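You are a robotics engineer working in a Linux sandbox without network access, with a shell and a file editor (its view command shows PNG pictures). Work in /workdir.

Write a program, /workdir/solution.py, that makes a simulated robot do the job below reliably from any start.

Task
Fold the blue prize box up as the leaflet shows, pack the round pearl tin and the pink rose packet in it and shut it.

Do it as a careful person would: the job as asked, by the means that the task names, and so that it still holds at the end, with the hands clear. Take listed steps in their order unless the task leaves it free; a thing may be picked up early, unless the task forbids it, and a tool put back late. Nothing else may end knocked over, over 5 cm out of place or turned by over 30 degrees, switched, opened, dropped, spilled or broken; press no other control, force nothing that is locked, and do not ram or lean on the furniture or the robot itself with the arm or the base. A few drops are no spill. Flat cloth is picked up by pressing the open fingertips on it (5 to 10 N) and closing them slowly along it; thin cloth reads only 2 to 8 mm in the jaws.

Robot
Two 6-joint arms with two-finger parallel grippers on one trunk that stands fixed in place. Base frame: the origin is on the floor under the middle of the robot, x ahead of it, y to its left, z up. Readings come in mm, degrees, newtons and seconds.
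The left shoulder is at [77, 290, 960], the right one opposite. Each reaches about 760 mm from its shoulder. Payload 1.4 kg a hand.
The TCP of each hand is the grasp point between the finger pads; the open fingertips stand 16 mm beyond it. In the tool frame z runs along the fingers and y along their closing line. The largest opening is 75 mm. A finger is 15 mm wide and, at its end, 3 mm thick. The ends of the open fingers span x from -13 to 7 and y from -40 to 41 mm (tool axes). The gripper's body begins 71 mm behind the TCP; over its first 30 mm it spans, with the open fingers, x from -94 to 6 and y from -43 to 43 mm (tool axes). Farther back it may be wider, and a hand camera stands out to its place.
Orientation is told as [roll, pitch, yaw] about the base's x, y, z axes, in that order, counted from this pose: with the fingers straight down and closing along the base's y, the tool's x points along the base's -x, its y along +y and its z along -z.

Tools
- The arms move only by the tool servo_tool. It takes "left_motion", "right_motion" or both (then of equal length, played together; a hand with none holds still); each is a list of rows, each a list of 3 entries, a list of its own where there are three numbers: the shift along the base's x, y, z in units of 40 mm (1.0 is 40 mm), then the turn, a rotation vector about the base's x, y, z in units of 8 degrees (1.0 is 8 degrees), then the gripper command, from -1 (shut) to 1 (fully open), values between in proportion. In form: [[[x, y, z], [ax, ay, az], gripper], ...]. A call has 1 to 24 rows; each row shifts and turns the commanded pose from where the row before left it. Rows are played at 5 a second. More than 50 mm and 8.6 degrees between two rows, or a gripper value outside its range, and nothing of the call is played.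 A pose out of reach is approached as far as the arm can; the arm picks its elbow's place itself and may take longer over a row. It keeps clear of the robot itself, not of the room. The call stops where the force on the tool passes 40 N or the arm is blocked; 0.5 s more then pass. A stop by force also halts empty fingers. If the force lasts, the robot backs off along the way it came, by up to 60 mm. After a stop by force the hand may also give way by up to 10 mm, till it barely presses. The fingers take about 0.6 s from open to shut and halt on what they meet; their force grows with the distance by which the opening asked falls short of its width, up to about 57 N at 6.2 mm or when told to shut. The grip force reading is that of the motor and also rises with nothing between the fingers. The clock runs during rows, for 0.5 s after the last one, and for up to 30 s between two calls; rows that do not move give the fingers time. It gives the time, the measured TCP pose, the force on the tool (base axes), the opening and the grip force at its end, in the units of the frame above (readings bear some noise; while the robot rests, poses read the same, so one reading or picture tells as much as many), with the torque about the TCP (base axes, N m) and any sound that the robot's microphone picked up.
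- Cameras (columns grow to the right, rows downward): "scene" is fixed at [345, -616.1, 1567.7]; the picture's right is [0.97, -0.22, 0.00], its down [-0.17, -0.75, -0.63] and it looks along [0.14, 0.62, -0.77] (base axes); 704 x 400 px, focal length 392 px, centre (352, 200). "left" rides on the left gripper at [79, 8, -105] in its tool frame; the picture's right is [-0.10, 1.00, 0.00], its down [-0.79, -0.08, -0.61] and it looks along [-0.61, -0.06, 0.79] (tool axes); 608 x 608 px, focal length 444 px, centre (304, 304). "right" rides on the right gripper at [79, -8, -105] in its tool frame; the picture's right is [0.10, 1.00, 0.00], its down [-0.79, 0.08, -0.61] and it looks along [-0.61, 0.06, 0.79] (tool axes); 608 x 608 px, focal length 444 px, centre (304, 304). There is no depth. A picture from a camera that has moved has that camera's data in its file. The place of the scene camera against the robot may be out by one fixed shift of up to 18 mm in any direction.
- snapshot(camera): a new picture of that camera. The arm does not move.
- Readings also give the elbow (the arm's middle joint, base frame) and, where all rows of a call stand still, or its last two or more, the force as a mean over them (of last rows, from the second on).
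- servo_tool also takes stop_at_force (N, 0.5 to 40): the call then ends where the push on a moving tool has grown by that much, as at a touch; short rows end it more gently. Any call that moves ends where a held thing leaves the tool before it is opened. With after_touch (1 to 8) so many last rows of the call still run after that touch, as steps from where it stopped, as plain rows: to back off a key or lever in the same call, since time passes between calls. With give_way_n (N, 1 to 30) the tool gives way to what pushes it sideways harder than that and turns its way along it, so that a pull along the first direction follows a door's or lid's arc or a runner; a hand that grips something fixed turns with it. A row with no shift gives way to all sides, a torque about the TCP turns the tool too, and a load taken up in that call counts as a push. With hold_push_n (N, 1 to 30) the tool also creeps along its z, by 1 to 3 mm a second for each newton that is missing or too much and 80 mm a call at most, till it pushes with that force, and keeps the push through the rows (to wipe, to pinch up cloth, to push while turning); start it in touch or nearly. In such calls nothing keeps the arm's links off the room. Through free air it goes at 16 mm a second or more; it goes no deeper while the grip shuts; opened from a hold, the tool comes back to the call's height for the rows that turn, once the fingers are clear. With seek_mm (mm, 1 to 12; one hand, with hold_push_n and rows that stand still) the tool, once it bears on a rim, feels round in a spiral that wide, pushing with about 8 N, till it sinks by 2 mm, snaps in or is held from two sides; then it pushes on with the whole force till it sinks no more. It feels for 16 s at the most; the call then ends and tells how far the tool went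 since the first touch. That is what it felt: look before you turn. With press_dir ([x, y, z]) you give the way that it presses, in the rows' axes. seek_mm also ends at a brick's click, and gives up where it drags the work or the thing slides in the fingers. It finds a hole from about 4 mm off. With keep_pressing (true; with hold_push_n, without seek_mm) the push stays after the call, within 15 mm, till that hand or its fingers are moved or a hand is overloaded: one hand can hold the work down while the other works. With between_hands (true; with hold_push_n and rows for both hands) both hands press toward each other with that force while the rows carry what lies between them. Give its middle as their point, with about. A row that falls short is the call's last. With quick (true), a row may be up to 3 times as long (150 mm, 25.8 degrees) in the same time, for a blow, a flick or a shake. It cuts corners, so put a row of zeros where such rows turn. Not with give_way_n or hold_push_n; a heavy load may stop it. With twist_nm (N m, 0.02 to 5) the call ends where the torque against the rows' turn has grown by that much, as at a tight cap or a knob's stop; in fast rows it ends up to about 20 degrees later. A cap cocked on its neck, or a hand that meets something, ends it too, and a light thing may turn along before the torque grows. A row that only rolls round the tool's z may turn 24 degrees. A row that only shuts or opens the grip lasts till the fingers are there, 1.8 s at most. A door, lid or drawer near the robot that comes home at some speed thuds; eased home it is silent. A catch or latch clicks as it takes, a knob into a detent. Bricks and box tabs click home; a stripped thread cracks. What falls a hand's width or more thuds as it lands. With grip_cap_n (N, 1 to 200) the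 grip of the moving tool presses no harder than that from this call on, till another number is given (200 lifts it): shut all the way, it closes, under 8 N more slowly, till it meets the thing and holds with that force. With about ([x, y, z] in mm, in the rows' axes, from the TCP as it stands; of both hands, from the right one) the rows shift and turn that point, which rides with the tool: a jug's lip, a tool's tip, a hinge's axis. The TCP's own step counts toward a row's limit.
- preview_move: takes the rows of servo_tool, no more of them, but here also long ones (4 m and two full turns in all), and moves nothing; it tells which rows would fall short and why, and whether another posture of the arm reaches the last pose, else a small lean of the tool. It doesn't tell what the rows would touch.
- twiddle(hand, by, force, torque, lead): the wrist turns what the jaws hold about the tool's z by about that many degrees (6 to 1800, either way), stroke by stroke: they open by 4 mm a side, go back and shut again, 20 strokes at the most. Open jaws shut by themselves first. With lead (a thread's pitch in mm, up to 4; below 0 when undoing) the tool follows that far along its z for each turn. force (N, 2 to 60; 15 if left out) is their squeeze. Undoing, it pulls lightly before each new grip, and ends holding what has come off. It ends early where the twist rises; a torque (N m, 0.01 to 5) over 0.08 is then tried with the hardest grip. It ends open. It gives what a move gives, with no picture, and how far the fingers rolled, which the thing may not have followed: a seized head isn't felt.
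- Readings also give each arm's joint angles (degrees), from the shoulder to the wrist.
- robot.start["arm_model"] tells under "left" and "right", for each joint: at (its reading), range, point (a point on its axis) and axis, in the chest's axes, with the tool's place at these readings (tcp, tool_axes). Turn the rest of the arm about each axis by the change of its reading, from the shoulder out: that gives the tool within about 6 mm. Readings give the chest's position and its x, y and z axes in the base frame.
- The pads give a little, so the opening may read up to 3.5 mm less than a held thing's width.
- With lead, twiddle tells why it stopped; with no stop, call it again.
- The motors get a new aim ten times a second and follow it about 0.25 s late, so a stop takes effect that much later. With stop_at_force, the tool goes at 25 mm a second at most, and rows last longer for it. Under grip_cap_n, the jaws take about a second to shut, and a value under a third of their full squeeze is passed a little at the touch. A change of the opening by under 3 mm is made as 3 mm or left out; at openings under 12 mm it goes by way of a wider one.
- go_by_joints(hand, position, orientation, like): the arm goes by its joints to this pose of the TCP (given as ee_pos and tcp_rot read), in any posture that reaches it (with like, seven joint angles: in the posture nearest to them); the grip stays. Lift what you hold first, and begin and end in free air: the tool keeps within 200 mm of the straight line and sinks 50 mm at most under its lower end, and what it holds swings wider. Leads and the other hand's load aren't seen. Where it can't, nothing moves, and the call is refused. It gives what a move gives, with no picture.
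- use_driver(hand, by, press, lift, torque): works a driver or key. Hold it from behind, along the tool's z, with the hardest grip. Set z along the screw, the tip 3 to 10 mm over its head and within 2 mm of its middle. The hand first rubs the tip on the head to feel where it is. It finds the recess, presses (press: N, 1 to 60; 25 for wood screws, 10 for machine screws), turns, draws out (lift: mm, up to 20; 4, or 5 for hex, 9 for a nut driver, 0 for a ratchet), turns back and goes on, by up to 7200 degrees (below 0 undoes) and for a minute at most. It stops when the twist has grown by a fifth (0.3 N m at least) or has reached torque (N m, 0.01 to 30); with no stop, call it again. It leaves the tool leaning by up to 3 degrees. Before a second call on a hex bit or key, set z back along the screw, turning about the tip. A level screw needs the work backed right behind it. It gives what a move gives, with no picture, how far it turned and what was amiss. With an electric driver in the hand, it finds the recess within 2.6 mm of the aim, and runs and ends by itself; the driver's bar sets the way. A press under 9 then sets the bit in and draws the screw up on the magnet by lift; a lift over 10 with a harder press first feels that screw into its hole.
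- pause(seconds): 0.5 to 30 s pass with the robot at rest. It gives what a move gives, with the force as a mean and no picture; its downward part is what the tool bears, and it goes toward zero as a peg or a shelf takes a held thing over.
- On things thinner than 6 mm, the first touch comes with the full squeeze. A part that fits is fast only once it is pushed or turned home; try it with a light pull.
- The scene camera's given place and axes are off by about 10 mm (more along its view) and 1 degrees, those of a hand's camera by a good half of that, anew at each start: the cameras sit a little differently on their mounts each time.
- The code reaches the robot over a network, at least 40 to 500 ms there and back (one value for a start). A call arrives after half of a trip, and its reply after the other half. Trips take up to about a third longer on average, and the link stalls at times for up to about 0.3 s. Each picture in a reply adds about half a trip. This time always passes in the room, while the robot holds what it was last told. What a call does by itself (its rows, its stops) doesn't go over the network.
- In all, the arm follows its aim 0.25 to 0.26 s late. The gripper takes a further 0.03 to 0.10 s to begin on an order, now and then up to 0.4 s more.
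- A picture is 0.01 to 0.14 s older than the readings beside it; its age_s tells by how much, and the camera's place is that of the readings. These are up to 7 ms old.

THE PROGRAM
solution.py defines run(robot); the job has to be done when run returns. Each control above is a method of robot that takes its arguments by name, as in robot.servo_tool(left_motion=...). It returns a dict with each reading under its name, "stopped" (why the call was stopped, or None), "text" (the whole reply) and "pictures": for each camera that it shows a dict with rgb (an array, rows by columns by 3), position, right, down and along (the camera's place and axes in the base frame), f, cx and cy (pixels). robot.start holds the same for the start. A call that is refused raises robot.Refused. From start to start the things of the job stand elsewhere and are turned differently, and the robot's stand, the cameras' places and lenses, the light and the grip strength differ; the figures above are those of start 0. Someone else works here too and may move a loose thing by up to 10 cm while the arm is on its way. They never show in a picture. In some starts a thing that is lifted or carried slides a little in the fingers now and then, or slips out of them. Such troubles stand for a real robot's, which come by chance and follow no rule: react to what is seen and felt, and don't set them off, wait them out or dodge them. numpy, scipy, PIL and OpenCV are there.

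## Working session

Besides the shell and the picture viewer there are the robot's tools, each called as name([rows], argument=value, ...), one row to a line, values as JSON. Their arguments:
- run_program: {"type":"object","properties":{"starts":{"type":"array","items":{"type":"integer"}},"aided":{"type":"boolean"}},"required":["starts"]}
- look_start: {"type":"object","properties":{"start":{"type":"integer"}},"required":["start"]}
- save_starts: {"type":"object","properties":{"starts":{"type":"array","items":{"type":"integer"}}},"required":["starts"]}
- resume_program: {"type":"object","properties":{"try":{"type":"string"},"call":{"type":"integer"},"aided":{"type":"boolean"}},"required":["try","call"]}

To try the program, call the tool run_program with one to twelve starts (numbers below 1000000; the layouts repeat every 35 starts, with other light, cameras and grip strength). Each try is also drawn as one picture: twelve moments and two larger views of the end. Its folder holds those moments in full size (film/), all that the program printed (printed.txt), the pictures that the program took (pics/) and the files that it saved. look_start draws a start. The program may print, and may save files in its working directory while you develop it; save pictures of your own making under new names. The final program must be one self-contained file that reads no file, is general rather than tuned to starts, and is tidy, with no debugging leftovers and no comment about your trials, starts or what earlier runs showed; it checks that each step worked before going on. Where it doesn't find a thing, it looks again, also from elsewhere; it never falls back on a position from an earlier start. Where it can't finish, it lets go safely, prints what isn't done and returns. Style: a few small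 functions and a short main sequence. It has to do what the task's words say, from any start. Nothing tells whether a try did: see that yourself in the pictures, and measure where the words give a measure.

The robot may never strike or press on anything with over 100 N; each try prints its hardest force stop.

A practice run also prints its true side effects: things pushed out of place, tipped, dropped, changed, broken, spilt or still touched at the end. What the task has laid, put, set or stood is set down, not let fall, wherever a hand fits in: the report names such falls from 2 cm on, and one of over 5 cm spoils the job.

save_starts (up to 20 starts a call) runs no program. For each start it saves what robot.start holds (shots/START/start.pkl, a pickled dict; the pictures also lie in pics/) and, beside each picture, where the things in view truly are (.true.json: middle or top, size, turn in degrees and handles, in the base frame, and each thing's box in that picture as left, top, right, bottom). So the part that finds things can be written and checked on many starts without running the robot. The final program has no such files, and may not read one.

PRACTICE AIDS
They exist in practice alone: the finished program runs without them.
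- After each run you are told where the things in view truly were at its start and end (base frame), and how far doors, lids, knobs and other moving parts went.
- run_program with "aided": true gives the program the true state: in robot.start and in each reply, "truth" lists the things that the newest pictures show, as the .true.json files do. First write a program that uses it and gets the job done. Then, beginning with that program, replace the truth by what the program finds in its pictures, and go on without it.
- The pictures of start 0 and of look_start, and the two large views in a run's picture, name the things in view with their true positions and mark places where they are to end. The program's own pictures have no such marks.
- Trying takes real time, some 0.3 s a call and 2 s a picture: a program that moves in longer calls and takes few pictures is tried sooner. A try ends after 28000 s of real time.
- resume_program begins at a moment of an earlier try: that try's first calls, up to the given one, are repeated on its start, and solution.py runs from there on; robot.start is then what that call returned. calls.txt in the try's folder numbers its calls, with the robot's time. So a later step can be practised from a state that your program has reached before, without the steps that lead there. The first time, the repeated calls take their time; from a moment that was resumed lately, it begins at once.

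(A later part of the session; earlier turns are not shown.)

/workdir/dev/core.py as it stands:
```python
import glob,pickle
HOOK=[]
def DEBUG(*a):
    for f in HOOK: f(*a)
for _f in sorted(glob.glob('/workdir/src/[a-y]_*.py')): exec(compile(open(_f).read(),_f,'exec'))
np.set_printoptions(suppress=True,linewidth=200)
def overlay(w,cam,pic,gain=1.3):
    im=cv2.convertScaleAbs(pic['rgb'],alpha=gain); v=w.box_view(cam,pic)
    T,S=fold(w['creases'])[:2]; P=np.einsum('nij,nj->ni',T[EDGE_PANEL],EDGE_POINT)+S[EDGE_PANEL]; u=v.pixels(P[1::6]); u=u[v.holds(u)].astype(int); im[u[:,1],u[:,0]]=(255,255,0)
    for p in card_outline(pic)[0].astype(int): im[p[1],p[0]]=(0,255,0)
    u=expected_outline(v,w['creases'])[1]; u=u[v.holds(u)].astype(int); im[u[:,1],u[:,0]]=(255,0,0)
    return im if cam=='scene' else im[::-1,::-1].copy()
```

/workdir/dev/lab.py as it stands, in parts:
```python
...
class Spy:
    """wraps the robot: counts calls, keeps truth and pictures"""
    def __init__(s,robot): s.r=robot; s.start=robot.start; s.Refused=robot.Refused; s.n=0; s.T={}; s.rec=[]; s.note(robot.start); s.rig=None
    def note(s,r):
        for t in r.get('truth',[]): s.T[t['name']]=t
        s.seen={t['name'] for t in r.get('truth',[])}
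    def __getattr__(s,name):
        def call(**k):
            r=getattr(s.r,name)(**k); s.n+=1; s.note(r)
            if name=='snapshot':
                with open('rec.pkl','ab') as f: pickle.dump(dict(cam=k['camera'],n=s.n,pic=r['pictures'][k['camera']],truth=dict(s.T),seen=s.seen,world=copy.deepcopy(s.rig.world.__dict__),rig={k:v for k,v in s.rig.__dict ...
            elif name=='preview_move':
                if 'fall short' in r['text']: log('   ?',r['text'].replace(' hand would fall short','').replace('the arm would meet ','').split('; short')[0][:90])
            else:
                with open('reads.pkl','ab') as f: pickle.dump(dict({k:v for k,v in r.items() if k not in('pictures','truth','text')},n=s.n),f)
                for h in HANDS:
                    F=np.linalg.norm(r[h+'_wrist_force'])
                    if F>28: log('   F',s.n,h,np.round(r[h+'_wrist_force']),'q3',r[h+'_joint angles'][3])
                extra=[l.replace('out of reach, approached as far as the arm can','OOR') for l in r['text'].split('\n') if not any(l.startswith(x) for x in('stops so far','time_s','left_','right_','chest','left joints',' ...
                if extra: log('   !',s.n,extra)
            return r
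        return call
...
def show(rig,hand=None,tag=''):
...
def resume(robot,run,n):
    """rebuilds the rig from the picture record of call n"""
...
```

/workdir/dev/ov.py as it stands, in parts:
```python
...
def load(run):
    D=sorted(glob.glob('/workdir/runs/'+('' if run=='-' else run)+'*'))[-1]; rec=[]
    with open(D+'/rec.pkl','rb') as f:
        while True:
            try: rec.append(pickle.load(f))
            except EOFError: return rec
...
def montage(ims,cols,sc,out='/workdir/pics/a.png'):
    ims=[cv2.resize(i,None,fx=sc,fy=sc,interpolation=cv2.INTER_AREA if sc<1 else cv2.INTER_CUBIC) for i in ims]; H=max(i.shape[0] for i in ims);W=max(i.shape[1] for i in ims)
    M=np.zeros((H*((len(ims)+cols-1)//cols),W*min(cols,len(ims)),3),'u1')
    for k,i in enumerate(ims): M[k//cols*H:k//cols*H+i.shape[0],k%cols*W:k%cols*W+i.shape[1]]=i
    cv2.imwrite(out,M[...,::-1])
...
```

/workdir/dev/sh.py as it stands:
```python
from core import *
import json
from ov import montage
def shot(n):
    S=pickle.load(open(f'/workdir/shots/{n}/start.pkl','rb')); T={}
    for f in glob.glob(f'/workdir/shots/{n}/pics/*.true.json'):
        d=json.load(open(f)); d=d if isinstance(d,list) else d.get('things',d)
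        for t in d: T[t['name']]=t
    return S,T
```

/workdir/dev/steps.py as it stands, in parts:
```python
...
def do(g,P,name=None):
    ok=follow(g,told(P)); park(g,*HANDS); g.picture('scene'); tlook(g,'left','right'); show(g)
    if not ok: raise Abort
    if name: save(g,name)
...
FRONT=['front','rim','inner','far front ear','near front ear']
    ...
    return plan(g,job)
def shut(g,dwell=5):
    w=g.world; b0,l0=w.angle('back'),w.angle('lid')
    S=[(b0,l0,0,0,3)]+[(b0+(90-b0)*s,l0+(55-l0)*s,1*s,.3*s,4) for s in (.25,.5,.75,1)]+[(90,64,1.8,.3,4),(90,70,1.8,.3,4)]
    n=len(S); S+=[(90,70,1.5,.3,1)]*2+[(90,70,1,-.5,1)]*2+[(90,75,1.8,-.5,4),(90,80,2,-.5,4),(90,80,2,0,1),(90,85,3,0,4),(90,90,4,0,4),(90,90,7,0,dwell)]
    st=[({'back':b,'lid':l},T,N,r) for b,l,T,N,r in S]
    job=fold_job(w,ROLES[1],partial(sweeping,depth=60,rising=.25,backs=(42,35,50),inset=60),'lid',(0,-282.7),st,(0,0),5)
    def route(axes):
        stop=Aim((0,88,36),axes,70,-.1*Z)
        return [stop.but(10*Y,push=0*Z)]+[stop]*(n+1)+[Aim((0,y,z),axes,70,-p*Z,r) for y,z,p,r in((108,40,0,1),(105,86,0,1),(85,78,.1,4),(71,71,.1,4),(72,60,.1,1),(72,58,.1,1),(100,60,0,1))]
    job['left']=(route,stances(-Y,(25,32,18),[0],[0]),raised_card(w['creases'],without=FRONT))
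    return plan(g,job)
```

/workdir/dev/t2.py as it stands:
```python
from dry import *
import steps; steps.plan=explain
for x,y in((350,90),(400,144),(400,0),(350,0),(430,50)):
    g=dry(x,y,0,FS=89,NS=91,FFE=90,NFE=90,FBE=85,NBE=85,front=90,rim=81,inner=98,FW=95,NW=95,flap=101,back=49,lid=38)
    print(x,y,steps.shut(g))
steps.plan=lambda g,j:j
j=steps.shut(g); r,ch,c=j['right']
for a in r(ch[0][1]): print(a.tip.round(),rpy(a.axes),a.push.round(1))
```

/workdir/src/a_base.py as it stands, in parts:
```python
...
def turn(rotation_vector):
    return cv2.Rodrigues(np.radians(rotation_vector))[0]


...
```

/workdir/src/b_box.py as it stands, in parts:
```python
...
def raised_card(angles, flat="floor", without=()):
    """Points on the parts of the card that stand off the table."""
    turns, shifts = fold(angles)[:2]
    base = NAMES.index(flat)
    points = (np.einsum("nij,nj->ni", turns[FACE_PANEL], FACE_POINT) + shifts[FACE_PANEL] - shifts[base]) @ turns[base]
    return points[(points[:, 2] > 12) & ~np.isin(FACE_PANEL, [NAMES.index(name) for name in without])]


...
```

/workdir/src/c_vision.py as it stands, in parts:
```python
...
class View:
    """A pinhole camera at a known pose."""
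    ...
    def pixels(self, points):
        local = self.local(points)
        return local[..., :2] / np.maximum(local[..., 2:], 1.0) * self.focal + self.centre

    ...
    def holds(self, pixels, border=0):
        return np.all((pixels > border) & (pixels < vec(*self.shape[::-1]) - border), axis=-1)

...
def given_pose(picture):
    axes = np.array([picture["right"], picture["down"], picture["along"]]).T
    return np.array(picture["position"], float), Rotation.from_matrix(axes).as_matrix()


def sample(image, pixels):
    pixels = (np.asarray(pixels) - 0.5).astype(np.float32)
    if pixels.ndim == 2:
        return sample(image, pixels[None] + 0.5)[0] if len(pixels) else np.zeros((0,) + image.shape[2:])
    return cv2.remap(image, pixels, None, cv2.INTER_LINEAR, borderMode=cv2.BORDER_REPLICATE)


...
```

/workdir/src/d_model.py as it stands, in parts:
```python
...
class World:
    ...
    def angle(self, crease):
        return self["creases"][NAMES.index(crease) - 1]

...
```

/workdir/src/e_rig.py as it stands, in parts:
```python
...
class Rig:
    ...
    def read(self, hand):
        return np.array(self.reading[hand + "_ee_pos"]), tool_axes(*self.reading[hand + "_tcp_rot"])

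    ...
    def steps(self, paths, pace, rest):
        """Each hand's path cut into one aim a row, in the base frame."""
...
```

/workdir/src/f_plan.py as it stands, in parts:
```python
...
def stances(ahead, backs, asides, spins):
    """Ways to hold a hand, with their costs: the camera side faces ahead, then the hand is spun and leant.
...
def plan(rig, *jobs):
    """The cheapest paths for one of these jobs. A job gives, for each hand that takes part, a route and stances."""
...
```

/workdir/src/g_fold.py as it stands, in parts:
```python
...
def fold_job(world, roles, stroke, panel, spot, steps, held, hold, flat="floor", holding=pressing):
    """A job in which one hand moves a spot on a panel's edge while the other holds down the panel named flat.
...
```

resume_program(try="047_start15", call=253, aided=true)

```text
start 15: the program ran to its end; ended at 617 s after 65 calls; force stops 0; side effects: none; picture: runs/059_start15/film.png
truly, at the start (base frame, mm): blue prize box middle [461.0, -76.0, 751.0], turned -175.0 degrees; round pearl tin middle [360.0, 229.0, 760.0], turned 10.0 degrees; blue prize box inside top [461.0, -78.0, 753.0], turned -175.0 degrees; pink rose packet middle [588.0, -475.0, 760.0], turned -86.0 degrees; blue prize box right back ear middle [355.0, -191.0, 751.0], turned to 0.0 degrees (shut 90.0, open 0.0); blue prize box right front ear middle [337.0, 21.0, 751.0], turned to -0.0 degrees (shut 90.0, open 0.0); blue prize box right lid wing middle [375.0, -294.0, 751.0], turned to 0.0 degrees (shut 90.0, open 0.0); blue prize box right side middle [346.0, -86.0, 751.0], turned to 0.0 degrees (shut 90.0, open 0.0); blue prize box back wall middle [470.0, -181.0, 751.0], turned to -0.0 degrees (shut 90.0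, open 0.0); blue prize box lid middle [479.0, -281.0, 751.0], turned to 0.0 degrees (shut 90.0, open 0.0); blue prize box wall top middle [449.0, 57.0, 751.0], turned to -0.0 degrees (shut 90.0, open 0.0); blue prize box inner wall middle [447.0, 84.0, 751.0], turned to 0.0 degrees (shut 90.0, open 0.0); blue prize box front wall middle [452.0, 30.0, 751.0], turned to -0.0 degrees (shut 90.0, open 0.0); blue prize box lid flap middle [488.0, -377.0, 751.0], turned to 0.0 degrees (shut 90.0, open 0.0); blue prize box left back ear middle [585.0, -170.0, 751.0], turned to 0.0 degrees (shut 90.0, open 0.0); blue prize box left lid wing middle [585.0, -275.0, 751.0], turned to 0.0 degrees (shut 90.0, open 0.0)
truly, at the end (base frame, mm): blue prize box middle [401.0, 85.0, 751.0], turned 179.0 degrees; round pearl tin middle [360.0, 229.0, 760.0], turned 10.0 degrees; blue prize box inside top [401.0, 84.0, 753.0], turned 179.0 degrees; pink rose packet middle [588.0, -475.0, 760.0], turned -86.0 degrees; blue prize box wall top middle [402.0, 164.0, 800.0], turned to 80.6 degrees (shut 90.0, open 0.0); blue prize box front wall middle [402.0, 167.0, 776.0], turned to 89.5 degrees (shut 90.0, open 0.0); blue prize box inner wall middle [402.0, 160.0, 777.0], turned to 98.4 degrees (shut 90.0, open 0.0); blue prize box right side middle [309.0, 87.0, 776.0], turned to 89.5 degrees (shut 90.0, open 0.0); blue prize box lid flap middle [399.0, 27.0, 950.0], turned to 33.9 degrees (shut 90.0, open 0.0); blue prize box right lid wing middle [313.0, 14.0, 862.0], turned to 92.0 degrees (shut 90.0, open 0.0); blue prize box left side middle [492.0, 84.0, 776.0], turned to 89.0 degrees (shut 90.0, open 0.0); blue prize box lid middle [399.0, -7.0, 863.0], turned to 52.7 degrees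 (shut 90.0, open 0.0); blue prize box right back ear middle [334.0, 7.0, 776.0], turned to 86.7 degrees (shut 90.0, open 0.0); blue prize box back wall middle [399.0, -11.0, 770.0], turned to 51.8 degrees (shut 90.0, open 0.0); blue prize box left lid wing middle [485.0, 10.0, 862.0], turned to 94.4 degrees (shut 90.0, open 0.0); blue prize box left back ear middle [464.0, 4.0, 776.0], turned to 86.4 degrees (shut 90.0, open 0.0)
truly, parts that move: blue prize box right back ear turns from 90 (shut) to 0 (open) degrees: 0 at the start, 0 to 90.1 on the way, 86.7 at the end; blue prize box right front ear turns from 90 (shut) to 0 (open) degrees: -0 at the start, -0 to -0 on the way, -0 at the end; blue prize box right lid wing turns from 90 (shut) to 0 (open) degrees: 0 at the start, 0 to 92.1 on the way, 92 at the end; blue prize box right side turns from 90 (shut) to 0 (open) degrees: 0 at the start, 0 to 89.9 on the way, 89.5 at the end; blue prize box back wall turns from 90 (shut) to 0 (open) degrees: -0 at the start, -0 to 90.5 on the way, 51.8 at the end; blue prize box lid turns from 90 (shut) to 0 (open) degrees: 0 at the start, -0.6 to 87.7 on the way, 52.7 at the end; blue prize box wall top turns from 90 (shut) to 0 (open) degrees: -0 at the start, -0 to 81.3 on the way, 80.6 at the end; blue prize box inner wall turns from 90 (shut) to 0 (open) degrees: 0 at the start, 0 to 99.5 on the way, 98.4 at the end
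```

```bash
cd /workdir; bash dev/L
```

```text
plan r lean(-0,-34) yaw -0 l lean(-0,20) yaw 28
share right 0.7
look 272 [-7.9 4.4 0.6]
272 front=90 rim=81 inner=98 back=14 flap=69 FS=89 FFE=90 FBE=83 FW=95 NS=90 NFE=83 NBE=84 NW=92 x=404 y=90 yaw=-2
plan r lean(-0,-35) yaw -0 l lean(-0,-0) yaw 0
275 3 m(6,-2,1) r(-6,-269,26) inner=99 y=92
276 4 m(4,-1,-1) r(-4,-251,74) lid=3
277 5 m(2,-3,2) r(-2,-199,134) back=43 lid=10 FBE=85
278 6 m(1,-2,3) r(-1,-136,168) back=63 lid=12 FBE=87
279 7 m(0,1,2) r(-0,-79,131) back=86 lid=9 NBE=89
280 8 m(-0,3,3) r(0,-54,125) back=90 lid=19
281 9 m(-1,2,1) r(1,-40,120) lid=30
282 10 m(-0,0,2) r(0,-39,119)
283 11 m(-1,-5,-0) r(1,-75,131) back=81 lid=20
284 12 m(6,1,4) r(-6,-159,158) back=54 lid=15
285 16 m(2,-2,0) r(-2,-191,191) lid=13 FBE=85 NBE=86
share right 0.3
look 289 [-8.7 3.2 0.6]
289 front=90 rim=81 inner=98 back=44 lid=13 flap=69 FS=89 FFE=90 FBE=85 FW=95 NS=90 NFE=83 NBE=86 NW=92 x=405 y=92 yaw=-2
plan r lean(-0,-37) yaw -0 l lean(-0,25) yaw 90
292 3 m(1,-1,2) r(-1,-175,102)
293 4 m(3,-3,1) r(-3,-126,132) back=61 lid=15 FBE=87
294 5 m(3,-3,3) r(-3,-82,135) back=78 lid=18 NBE=89
295 6 m(1,1,4) r(-1,-44,124) back=90 lid=26 FBE=90
296 7 m(1,5,5) r(-1,-13,99) lid=54
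297 8 m(0,3,5) r(-0,-3,87) lid=65
298 9 m(-1,0,2) r(1,4,81) lid=70
299 10 m(-0,-2,0) r(0,6,83) y=96
300 11 m(-0,-3,-0) r(0,7,83)
301 12 m(-2,-8,-3) r(2,12,86) lid=68 flap=89 y=99
302 13 m(-1,-6,-2) r(1,10,86) lid=72 flap=91 y=88
303 14 m(-1,-4,-4) r(1,11,79) lid=76 flap=87 y=84
304 15 m(-1,-2,-12) r(1,11,80)
305 15 m(-2,-2,-12) r(2,11,80)
306 15 m(-2,-2,-12) r(2,11,79)
307 16 m(2,4,6) r(-2,5,62) lid=85 flap=45 x=401 y=76
308 17 m(2,4,1) r(-2,5,59) flap=34
309 18 m(2,5,-6) r(-2,5,57) lid=87 flap=24
310 18 m(3,5,-5) r(-3,5,57) flap=18
311 18 m(3,5,-4) r(-3,5,56) flap=14
312 19 m(3,4,-5) r(-3,6,56) flap=11
313 23 m(3,-3,0) r(-3,-7,101) back=84 lid=68 flap=34 y=82
look 318 [-8.3 4.8 0.2]
318 front=90 rim=81 inner=98 back=52 lid=53 flap=34 FS=89 FFE=90 FBE=86 FW=94 NS=90 NFE=83 NBE=87 NW=92 x=401 y=85
```

```bash
cd /workdir; python3 - <<'E'
s=open('dev/steps.py').read()
a=s.index('def shut(')
s=s[:a]+'''def spanning(arc,extra):
    def route(axes):
        path=[]
        for (spot,out,fold_way,push,rows),e in zip(arc,extra):
            lean=min(42,np.degrees(np.arccos(np.clip((spot[1]+84)/77,0,1))))
            t=turn(X*lean)
            path.append(Aim(spot-t@Y*39.5+Z*1.5*(out[1]>0.8),t@axes,75,push+e*Y,rows,fold_way))
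        first,last=path[0],path[-1]
        return [first.but(vec(0,-45,8),push=0*Z),first.but(-25*Y,push=0*Z,rows=3)]+path+[last.but(10*Z,push=0*Z,rows=3)]
    return route,stances(Y,[0],SIDEWAYS[:3],(90,-90))
def shut(g,dwell=5):
    w=g.world; b0,l0=w.angle('back'),w.angle('lid')
    S=[(b0,l0,0,0,3)]+[(b0+(90-b0)*s,l0+(55-l0)*s,2*s,0,4) for s in (.25,.5,.75,1)]+[(90,64,2.7,0,4),(90,70,2.7,0,4)]
    n=len(S); S+=[(90,70,2.2,0,1)]*2+[(90,70,2.4,.6,1),(90,70,3.2,2.6,1)]+[(90,75,3.4,2.8,4),(90,80,3.4,3,4),(90,81,3.4,0,1),(90,85,5,0,4),(90,90,7,0,4),(90,90,11,0,dwell)]
    st=[({'back':b,'lid':l},T,0,r) for b,l,T,e,r in S]
    job=fold_job(w,ROLES[1],partial(spanning,extra=[s[3] for s in S]),'lid',(0,-192),st,(0,0),5)
    def route(axes):
        stop=Aim((0,88,36),axes,70,-.1*Z)
        return [stop.but(10*Y,push=0*Z)]+[stop]*(n+1)+[Aim((0,y,z),axes,70,-p*Z,r) for y,z,p,r in((108,40,0,1),(108,86,0,1),(85,78,.1,4),(68,72,.1,5),(70,61,.1,1),(72,58,.1,1),(100,60,0,1))]
    job['left']=(route,stances(-Y,(25,32,18),[0],[0]),raised_card(w['creases'],without=FRONT))
    return plan(g,job)
'''
open('dev/steps.py','w').write(s)
E
cd dev; sed -i 's/flap=101,back=49,lid=38/flap=69,back=44,lid=13/' t2.py; python3 t2.py; cd ..
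cat > solution.py <<'E'
import sys; sys.path.insert(0,'/workdir/dev')
from steps import *
@guarded
def run(robot):
    g=resume(robot,'059',289); w=g.world
    HOOK.append(lambda g,h,t: int(t.split()[0]) in (11,12,13,14,15) and (show(g,'left')))
    do(g,shut(g))
E
```

```text
350 90 r:3 l:3 maxgap 94 cost 0.9 (-0,-42)-0 | (-0,25)90
400 144 r:3 l:3 maxgap 94 cost 0.7 (-0,-42)-0 | (-0,25)90
400 0 r:3 l:3 maxgap 94 cost 1.8 (-0,-42)-0 | (-0,32)90
    left lean(-0,32) yaw 90 q6=7@12 q4=39@21 table=42@0
    left lean(-0,25) yaw 90 q6=5@12 q4=38@21 q3=46@0
350 0 r:3 l:2 maxgap 94 cost 2.3 (-0,-42)-0 | (-0,32)90
430 50 r:3 l:3 maxgap 94 cost 1.1 (-0,-42)-0 | (-0,25)90
[   0. -226.   68.] lean(-0,-42) yaw -0 [0. 0. 0.]
[   0. -206.   60.] lean(-0,-42) yaw -0 [0. 0. 0.]
[   0. -181.   60.] lean(-0,-42) yaw -0 [0. 0. 0.]
[   0. -151.   75.] lean(-0,-42) yaw -0 [0.  0.5 0.1]
[   0. -119.   81.] lean(-0,-42) yaw -0 [ 0.   1.  -0.2]
[  0. -88.  75.] lean(-0,-42) yaw -0 [ 0.   1.3 -0.8]
[  0. -61.  61.] lean(-0,-42) yaw -0 [ 0.   1.1 -1.6]
[  0. -56.  53.] lean(-0,-41) yaw -0 [ 0.   1.2 -2.4]
[  0. -55.  49.] lean(-0,-38) yaw -0 [ 0.   0.9 -2.5]
[  0. -55.  49.] lean(-0,-38) yaw -0 [ 0.   0.8 -2.1]
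[  0. -55.  49.] lean(-0,-38) yaw -0 [ 0.   0.8 -2.1]
[  0. -55.  49.] lean(-0,-38) yaw -0 [ 0.   1.4 -2.3]
[  0. -55.  49.] lean(-0,-38) yaw -0 [ 0.   3.7 -3. ]
[  0. -54.  45.] lean(-0,-36) yaw -0 [ 0.   3.7 -3.3]
[  0. -53.  41.] lean(-0,-34) yaw -0 [ 0.   3.6 -3.3]
[  0. -53.  40.] lean(-0,-34) yaw -0 [ 0.   0.5 -3.4]
[  0. -53.  36.] lean(-0,-33) yaw -0 [ 0.   0.4 -5. ]
[  0. -52.  31.] lean(-0,-33) yaw -0 [ 0.  0. -7.]
[  0. -52.  31.] lean(-0,-33) yaw -0 [  0.   0. -11.]
[  0. -52.  41.] lean(-0,-33) yaw -0 [0. 0. 0.]
```

resume_program(try="059_start15", call=289, aided=true)

```text
start 15: the program ran to its end; ended at 612 s after 25 calls; force stops 0; side effects: none; picture: runs/060_start15/film.png
truly, at the start (base frame, mm): blue prize box middle [461.0, -76.0, 751.0], turned -175.0 degrees; round pearl tin middle [360.0, 229.0, 760.0], turned 10.0 degrees; blue prize box inside top [461.0, -78.0, 753.0], turned -175.0 degrees; pink rose packet middle [588.0, -475.0, 760.0], turned -86.0 degrees; blue prize box right back ear middle [355.0, -191.0, 751.0], turned to 0.0 degrees (shut 90.0, open 0.0); blue prize box right front ear middle [337.0, 21.0, 751.0], turned to -0.0 degrees (shut 90.0, open 0.0); blue prize box right lid wing middle [375.0, -294.0, 751.0], turned to 0.0 degrees (shut 90.0, open 0.0); blue prize box right side middle [346.0, -86.0, 751.0], turned to 0.0 degrees (shut 90.0, open 0.0); blue prize box back wall middle [470.0, -181.0, 751.0], turned to -0.0 degrees (shut 90.0, open 0.0); blue prize box lid middle [479.0, -281.0, 751.0], turned to 0.0 degrees (shut 90.0, open 0.0); blue prize box wall top middle [449.0, 57.0, 751.0], turned to -0.0 degrees (shut 90.0, open 0.0); blue prize box inner wall middle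 [447.0, 84.0, 751.0], turned to 0.0 degrees (shut 90.0, open 0.0); blue prize box front wall middle [452.0, 30.0, 751.0], turned to -0.0 degrees (shut 90.0, open 0.0); blue prize box lid flap middle [488.0, -377.0, 751.0], turned to 0.0 degrees (shut 90.0, open 0.0); blue prize box left back ear middle [585.0, -170.0, 751.0], turned to 0.0 degrees (shut 90.0, open 0.0); blue prize box left lid wing middle [585.0, -275.0, 751.0], turned to 0.0 degrees (shut 90.0, open 0.0)
truly, at the end (base frame, mm): blue prize box middle [405.0, 93.0, 751.0], turned 178.0 degrees; round pearl tin middle [360.0, 229.0, 760.0], turned 10.0 degrees; pink rose packet middle [588.0, -475.0, 760.0], turned -86.0 degrees; blue prize box wall top middle [408.0, 171.0, 800.0], turned to 80.7 degrees (shut 90.0, open 0.0); blue prize box front wall middle [408.0, 174.0, 776.0], turned to 89.5 degrees (shut 90.0, open 0.0); blue prize box inner wall middle [408.0, 167.0, 777.0], turned to 98.4 degrees (shut 90.0, open 0.0); blue prize box right side middle [313.0, 96.0, 776.0], turned to 89.6 degrees (shut 90.0, open 0.0); blue prize box lid middle [405.0, 85.0, 796.0], turned to 94.8 degrees (shut 90.0, open 0.0); blue prize box left side middle [497.0, 89.0, 776.0], turned to 89.7 degrees (shut 90.0, open 0.0); blue prize box back wall middle [402.0, 10.0, 776.0], turned to 87.6 degrees (shut 90.0, open 0.0)
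truly, parts that move: blue prize box right back ear turns from 90 (shut) to 0 (open) degrees: 0 at the start, 0 to 90.1 on the way, 89.4 at the end; blue prize box right front ear turns from 90 (shut) to 0 (open) degrees: -0 at the start, -0 to -0 on the way, -0 at the end; blue prize box right lid wing turns from 90 (shut) to 0 (open) degrees: 0 at the start, 0 to 92.1 on the way, 91.8 at the end; blue prize box right side turns from 90 (shut) to 0 (open) degrees: 0 at the start, 0 to 89.9 on the way, 89.6 at the end; blue prize box back wall turns from 90 (shut) to 0 (open) degrees: -0 at the start, -0 to 90.5 on the way, 87.6 at the end; blue prize box lid turns from 90 (shut) to 0 (open) degrees: 0 at the start, -0.6 to 94.8 on the way, 94.8 at the end; blue prize box wall top turns from 90 (shut) to 0 (open) degrees: -0 at the start, -0 to 81.3 on the way, 80.7 at the end; blue prize box inner wall turns from 90 (shut) to 0 (open) degrees: 0 at the start, 0 to 99.5 on the way, 98.4 at the end
```

```bash
cd /workdir; bash dev/L
```

```text
plan r lean(-0,-42) yaw -0 l lean(-0,25) yaw 90
292 3 m(2,0,2) r(-2,-180,58) front=90 rim=81 inner=98 back=47 lid=13 flap=69 FS=89 FFE=90 FBE=86 FW=95 NS=90 NFE=83 NBE=86 NW=92 x=405 y=92 yaw=-2
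293 4 m(1,-3,1) r(-1,-148,75) back=61
294 5 m(1,-3,-0) r(-1,-116,81) back=77 lid=17 FBE=88 NBE=89
295 6 m(0,-3,-1) r(-0,-84,76) back=90 lid=24
296 7 m(0,1,1) r(-0,-61,60) lid=52
297 8 m(0,0,2) r(-0,-56,52) lid=63
298 9 m(0,-0,2) r(-0,-54,47) lid=70
299 10 m(-0,-1,0) r(0,-54,49)
300 11 m(-0,-0,1) r(0,-54,48)
300 l(3,109,85)
301 12 m(0,-1,1) r(-0,-54,48) flap=76
301 l(-1,86,76)
302 13 m(0,-4,1) r(-0,-50,48) lid=72 flap=108
302 l(-1,67,70)
303 14 m(1,-4,-0) r(-1,-50,45) lid=75
303 l(-3,69,58)
304 15 m(1,-4,-0) r(-1,-49,41) back=89 lid=81 flap=102
304 l(-3,73,55)
305 16 m(-1,0,1) r(1,-53,39) back=87 lid=86 flap=91
306 17 m(-0,3,4) r(0,-56,32) lid=92 flap=87 y=90
307 18 m(1,2,2) r(-1,-55,29) lid=94 flap=85
308 19 m(1,2,2) r(-1,-54,29)
309 22 m(4,-2,2) r(-4,-50,83) y=93
look 314 [-9.6 2.9 0.3]
314 front=90 rim=81 inner=98 back=88 lid=95 flap=85 FS=90 FFE=90 FBE=90 FW=94 NS=90 NFE=83 NBE=89 NW=92 x=405 y=93 yaw=-2
```

View /workdir/runs/060_start15/film.png

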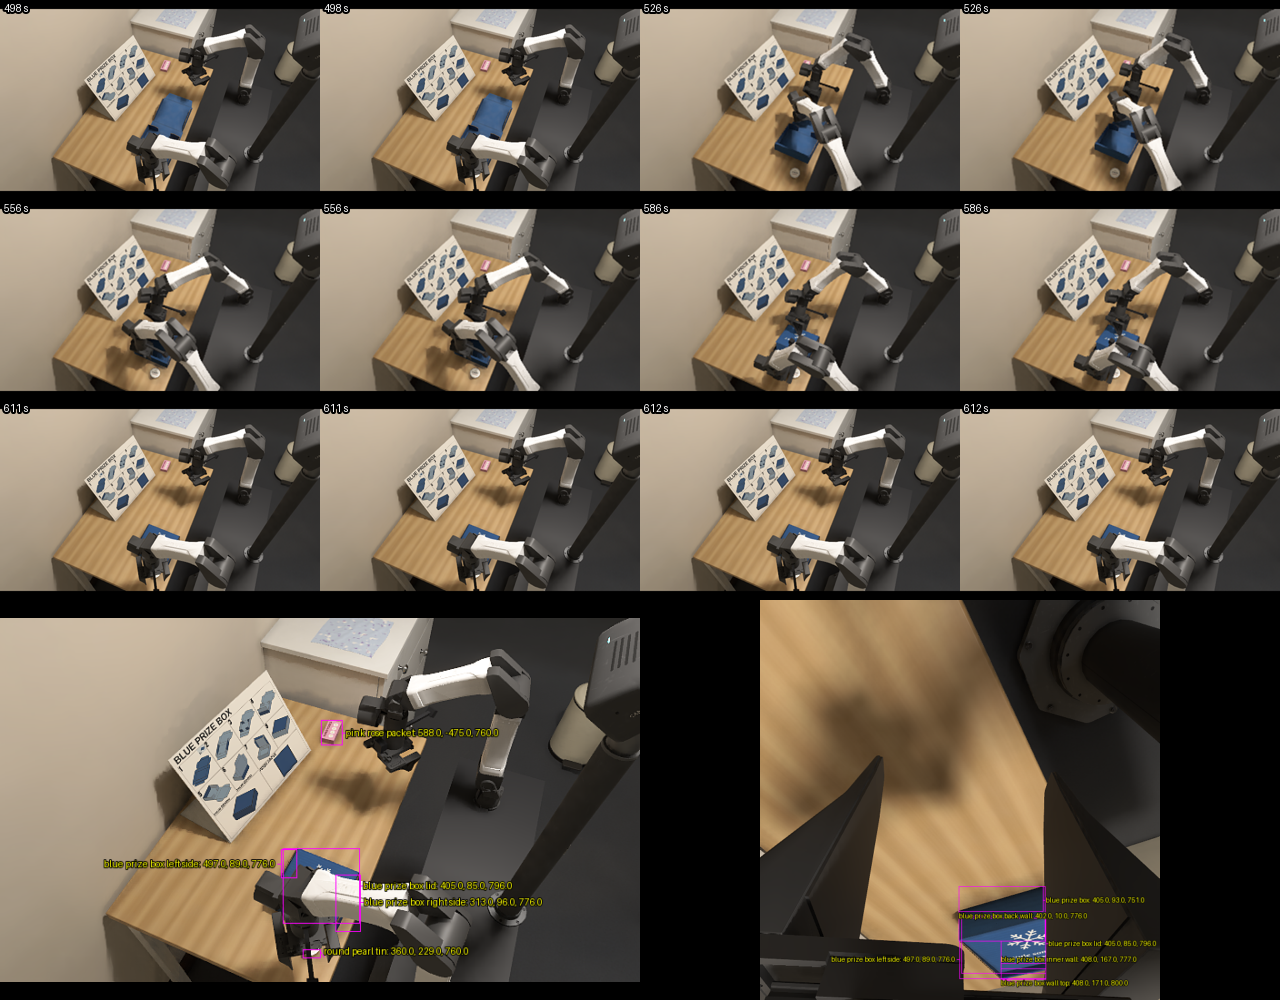

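```bash
cd /workdir/dev; cat > v1.py <<'E'
from core import *
from ov import *
import os
for d in sorted(glob.glob('/workdir/runs/0[3-6]*')):
    if os.path.exists(d+'/rec.pkl'):
        R=load(d.split('/')[-1][:3]); print(d[-11:],' '.join(f"{r['n']}{r['cam'][0]}" for r in R))
E
python3 v1.py
```

```text
030_start15 32r 38r
032_start15 25l 26r 39l 40r 57l 58r 65l 66r
033_start15 25l 26r 40l 41r 66l 67r 92l 93r
034_start15 106s 107l 108r 118s 119l 120r
035_start15 104s 105l 106r 117s 118l 119r 130s 131l 132r 143s 144l 145r 154s 155l 156r
038_start15 153s 154l 155r
039_start15 165s 166l 167r
040_start15 169s 170l 171r
041_start15 167s 168l 169r
042_start15 167s 168l 169r
043_start15 189s 190l 191r
044_start15 169l 170r 174s 175l 176r
045_start15 187s 188l 189r
046_start15 194l 195r 203s 204l 205r 222s 223l 224r 234s 235l 236r
047_start15 242s 243l 244r 251s 252l 253r 272s 273l 274r
048_start15 289l 291l 293l 295l 299s 300l 301r
049_start15 284r 286r 288r 292s 293l 294r
050_start15 289s 290l 293s 294l 297s 298l
051_start15 285l 288l 290l 292l 294l 296l 298l 300l 302l 306s 307l 308r
052_start15 292l 294l 296l 298l 300l 302l 304l 306l 308l 310l 312l
053_start15 273s 274l 275r 289l 291l 293l 295l 297l 299l 301l 303l 310s 311l 312r
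054_start15 313l 314r 324l 326l 329l 333s 334l 335r
055_start15 309l 310r 321l 323l 325l 327l 344l 348s 349l 350r
056_start15 194l 195r 202s 203l 204r 212s 213l 214r
057_start15 194l 195r 202s 203l 204r 220s 221l 222r 237s 238l 239r 246s 247l 248r 266s 267l 268r 286s 287l 288r 300l 302l 304l 307l 312l 317s 318l 319r
058_start15 290s 291l 292r 308l 310l 312l 315l 320l 324s 325l 326r
059_start15 270s 271l 272r 287s 288l 289r 316s 317l 318r
060_start15 312s 313l 314r
```

```bash
cd /workdir/dev; cat > v2.py <<'E'
from core import *
from ov import *
import sys
ims=[]
for a in sys.argv[3:]:
    run,n=a.split('/'); r=[r for r in load(run) if r['n']==int(n)][0]
    im=cv2.convertScaleAbs(r['pic']['rgb'] if r['cam']=='scene' else r['pic']['rgb'][::-1,::-1],alpha=1.4); cv2.putText(im,f"{a} {r['cam']}",(3,22),0,.8,(255,255,0),2); ims.append(im)
montage(ims,int(sys.argv[1]),float(sys.argv[2]))
E
python3 v2.py 4 .6 033/40 033/41 033/92 035/144 035/145 045/188 047/252 047/253 059/271 059/272 059/288 059/289
```

```text
(no output)
```

View /workdir/pics/a.png

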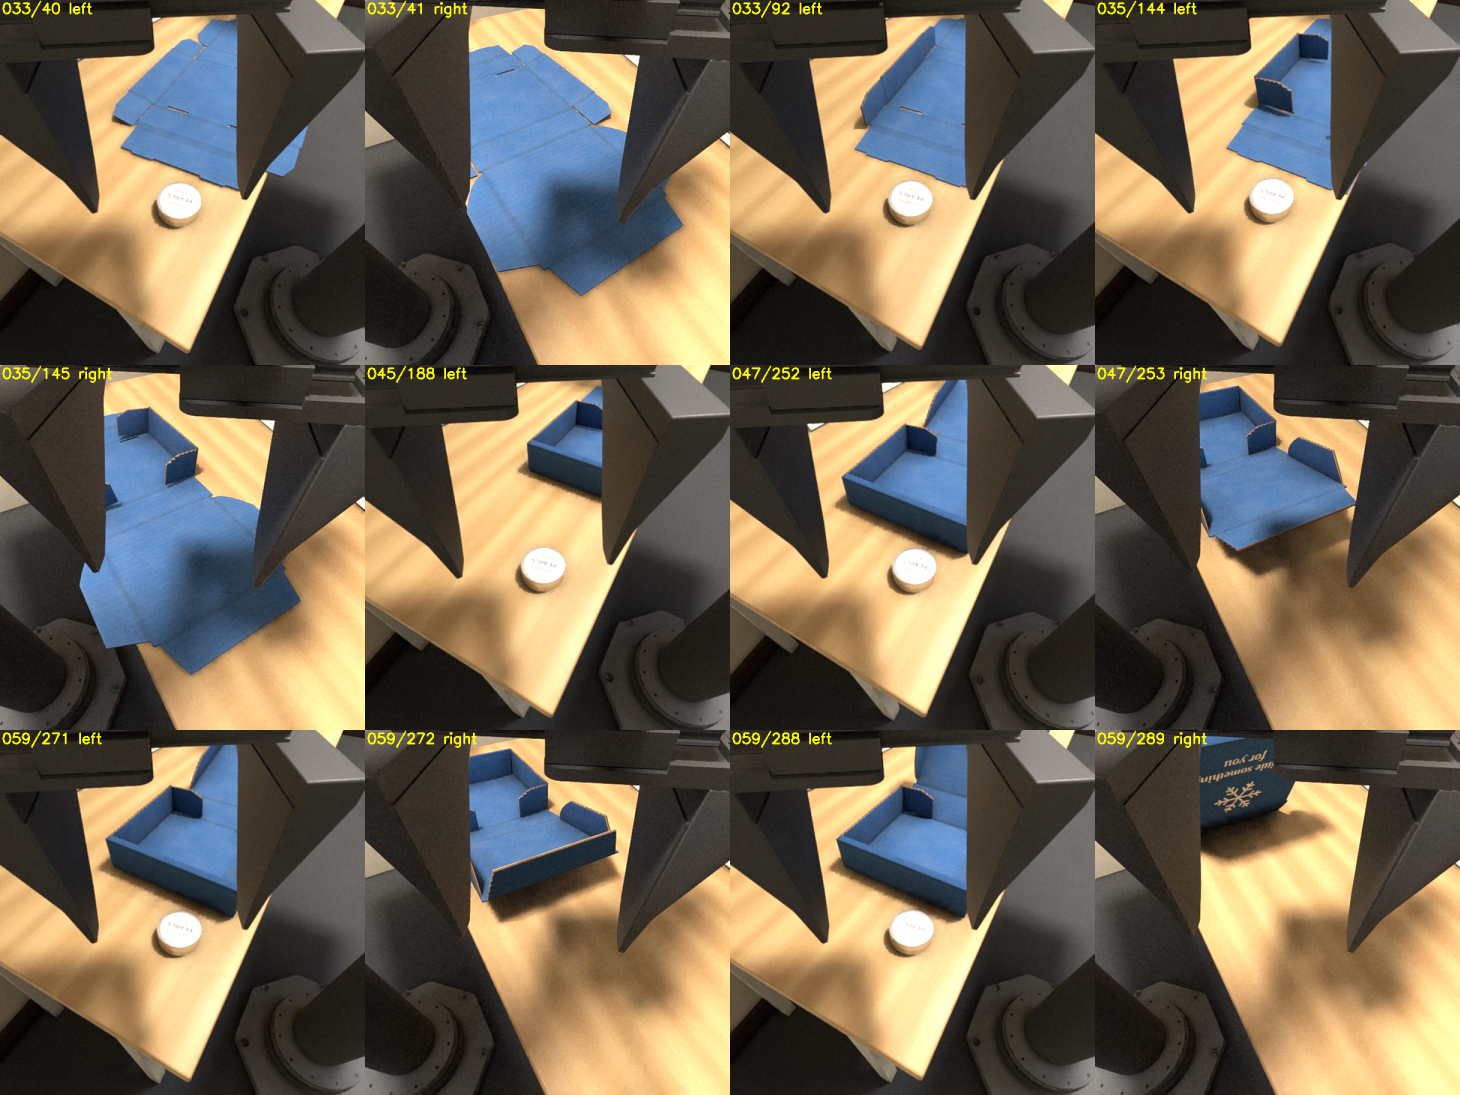

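```bash
cd /workdir/dev; cat > v3.py <<'E'
from sh import *
ims=[]
for n in range(35):
    S,T=shot(n); p=S['pictures']['scene']; v=View(p,*given_pose(p))
    xs=np.arange(950,100,-5.); ys=np.arange(650,-750,-5.)
    P=np.stack([*np.meshgrid(xs,ys,indexing='ij'),np.full((len(xs),len(ys)),750.)],-1); u=v.pixels(P)
    im=sample(p['rgb'],u)*v.holds(u)[...,None]; im=np.ascontiguousarray(im.astype('u1'))
    for k in('round pearl tin','pink rose packet'):
        if k in T: c=T[k]['centre']; cv2.circle(im,(int((650-c[1])/5),int((950-c[0])/5)),12,(0,255,0),1)
    cv2.line(im,(0,110),(8,110),(255,0,0)); cv2.putText(im,str(n),(3,16),0,.6,(255,255,0),2); ims.append(im)
montage(ims,6,1)
E
python3 v3.py
```

```text
(no output)
```

View /workdir/pics/a.png

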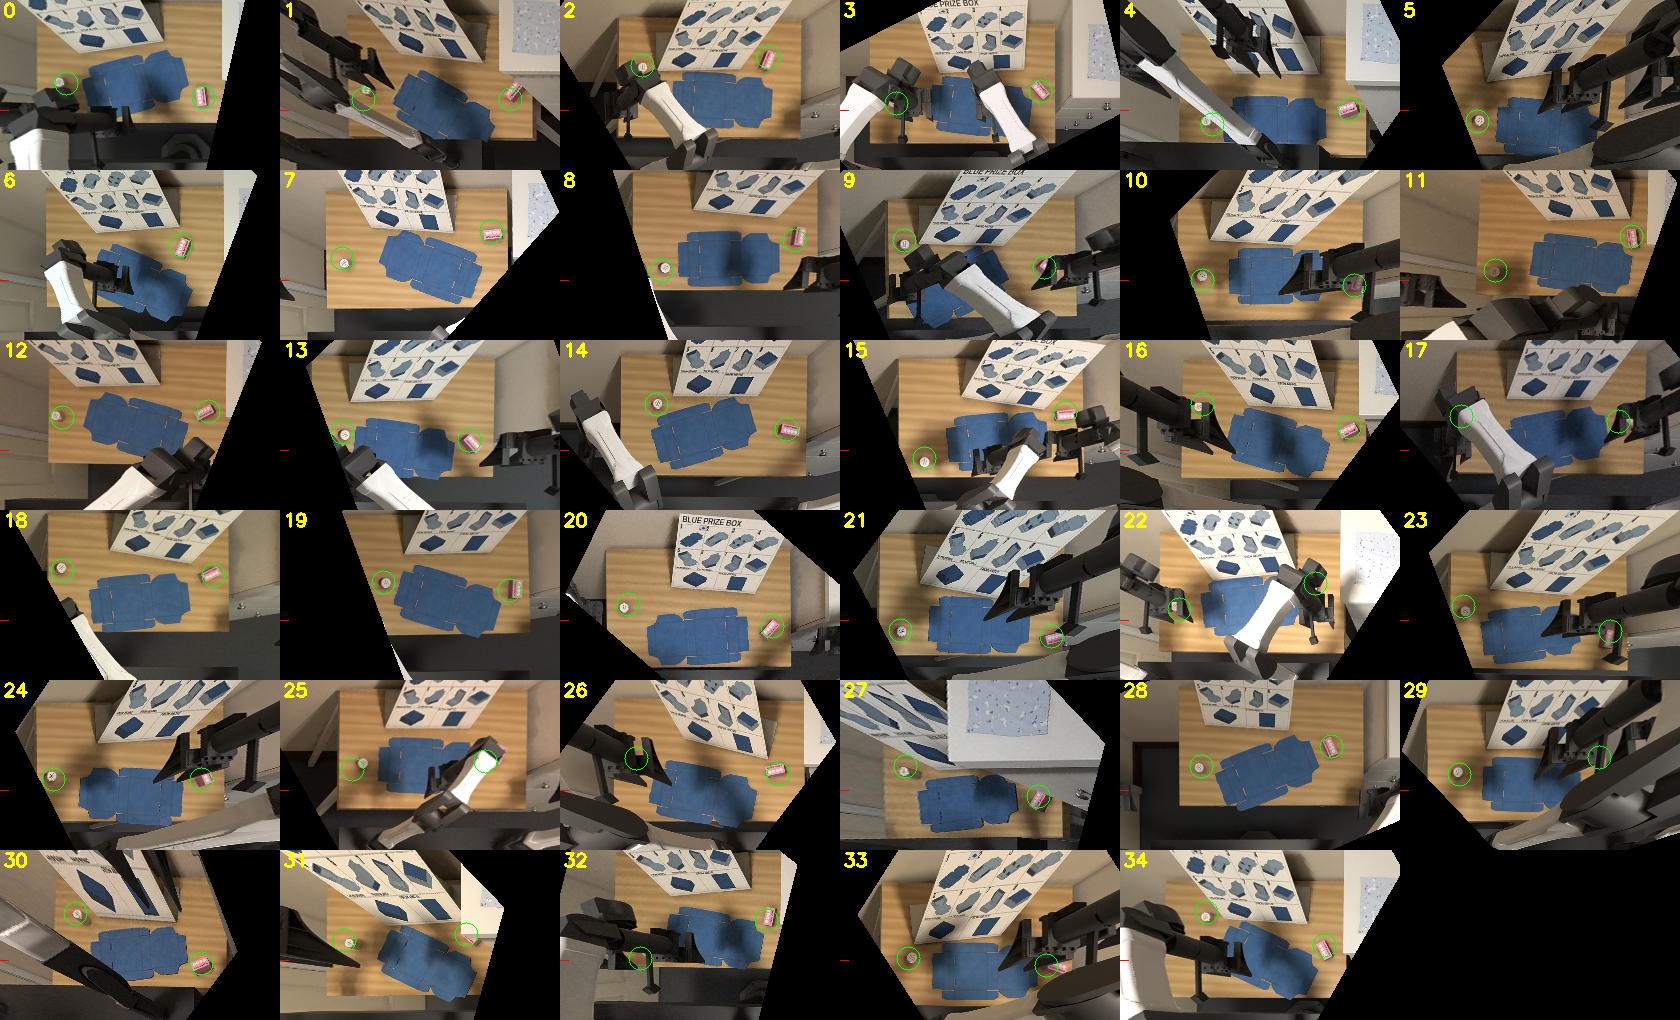

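```bash
cd /workdir/dev; cat > v4.py <<'E'
from sh import *
ims={'round pearl tin':[],'pink rose packet':[]}
for n in range(35):
    S,T=shot(n)
    for cam in('left','right'):
        d=json.load(open(glob.glob(f'/workdir/shots/{n}/pics/*{cam}.true.json')[0])); d=d if isinstance(d,list) else d.get('things',d)
        for t in d:
            if t['name'] in ims:
                b=[v for k,v in t.items() if 'box' in k][0]; c=((b[0]+b[2])/2,(b[1]+b[3])/2)
                im=cv2.getRectSubPix(S['pictures'][cam]['rgb'],(130,130),c)[::-1,::-1].copy(); cv2.putText(im,str(n),(3,14),0,.5,(0,255,0),1); ims[t['name']].append(im)
print([len(v) for v in ims.values()])
L=sum(ims.values(),[])
for n in range(35):
    S,T=shot(n); L.append(cv2.resize(S['pictures']['left' if n%2 else 'right']['rgb'][::-1,::-1],(130,130),interpolation=cv2.INTER_AREA))
montage(L,12,1)
E
python3 v4.py
```

```text
Traceback (most recent call last):
  File "/workdir/dev/v4.py", line 9, in <module>
    b=[v for k,v in t.items() if 'box' in k][0]; c=((b[0]+b[2])/2,(b[1]+b[3])/2)
      ~~~~~~~~~~~~~~~~~~~~~~~~~~~~~~~~~~~~~~^^^
IndexError: list index out of range
```

View /workdir/pics/a.png

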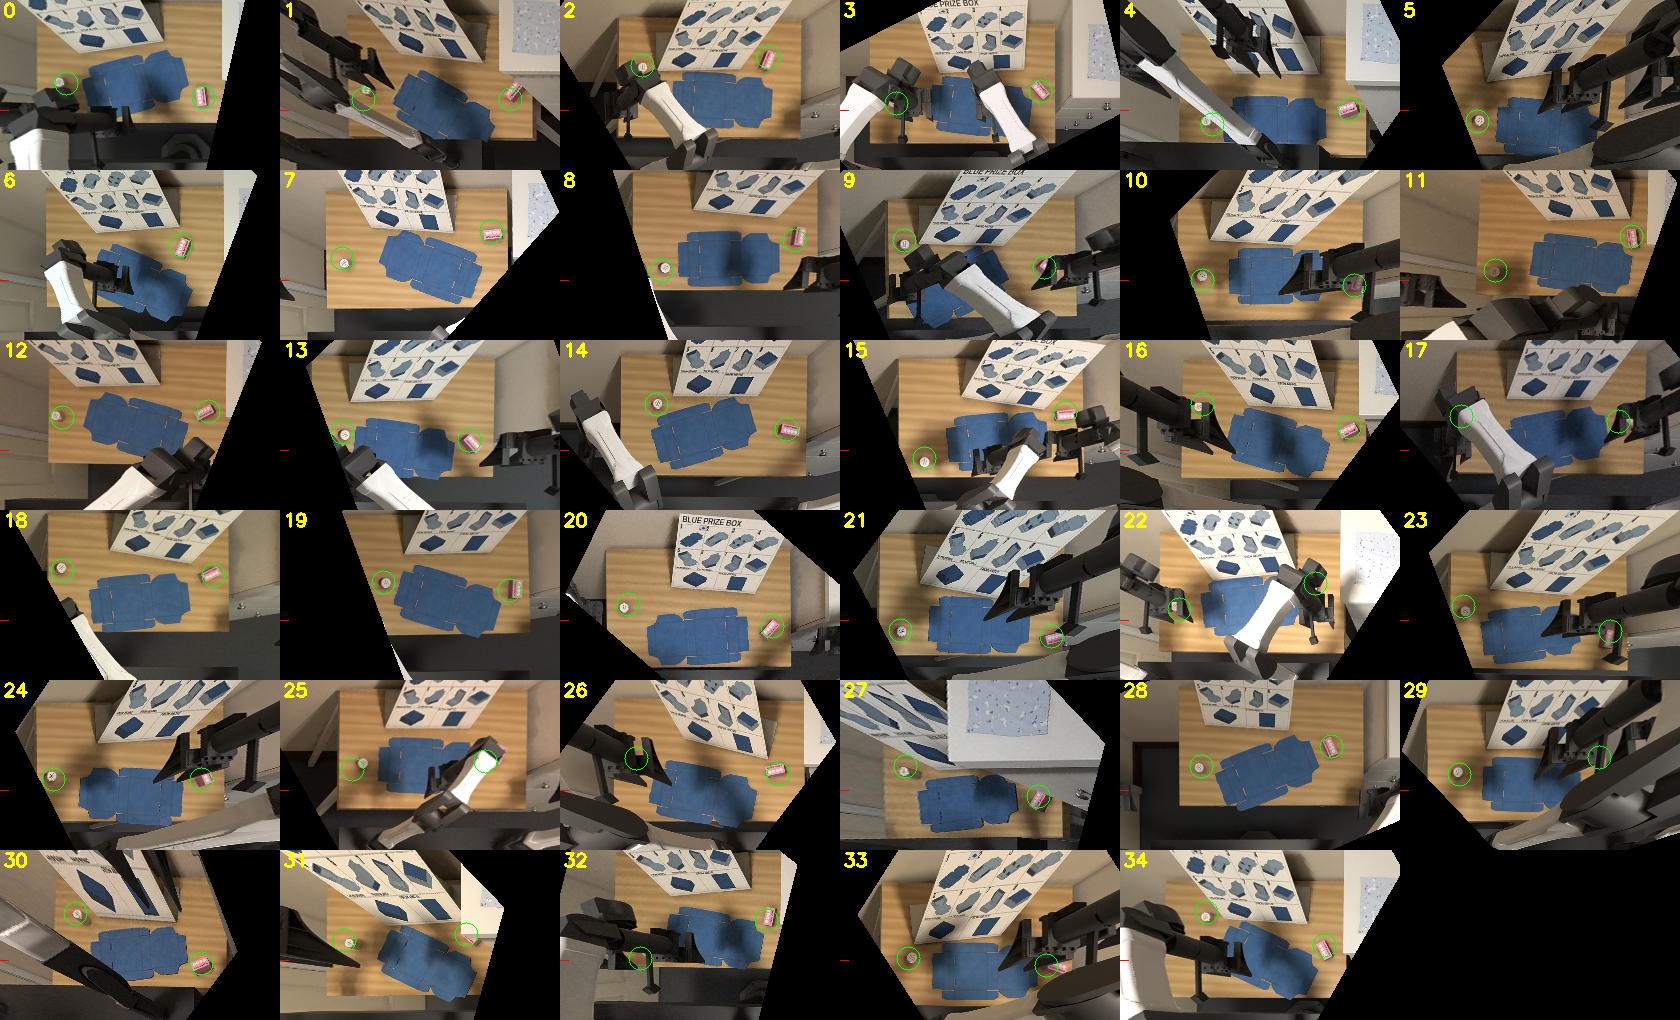

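```bash
cd /workdir/dev; python3 -c "
from sh import *
print(shot(0)[1]['round pearl tin'])"; sed -i "s/if 'box' in k\]/if isinstance(v,list) and len(v)==4]/" v4.py; python3 v4.py
```

```text
{'name': 'round pearl tin', 'centre': [532.0, 319.0, 760.0], 'size': [50.0, 50.0, 20.0], 'yaw': -54.0, 'tilt': 0, 'foot_top_z': [750.0, 769.0], 'box': [517, 324, 560, 359]}Traceback (most recent call last):
  File "/workdir/dev/v4.py", line 9, in <module>
    b=[v for k,v in t.items() if isinstance(v,list) and len(v)==4][0]; c=((b[0]+b[2])/2,(b[1]+b[3])/2)
      ~~~~~~~~~~~~~~~~~~~~~~~~~~~~~~~~~~~~~~~~~~~~~~~~~~~~~~~~~~~~^^^
IndexError: list index out of range
```

```bash
cd /workdir/dev; sed -i "s/if t\['name'\] in ims:/if t['name'] in ims and 'box' in t:/" v4.py; python3 v4.py
```

```text
[27, 33]
```

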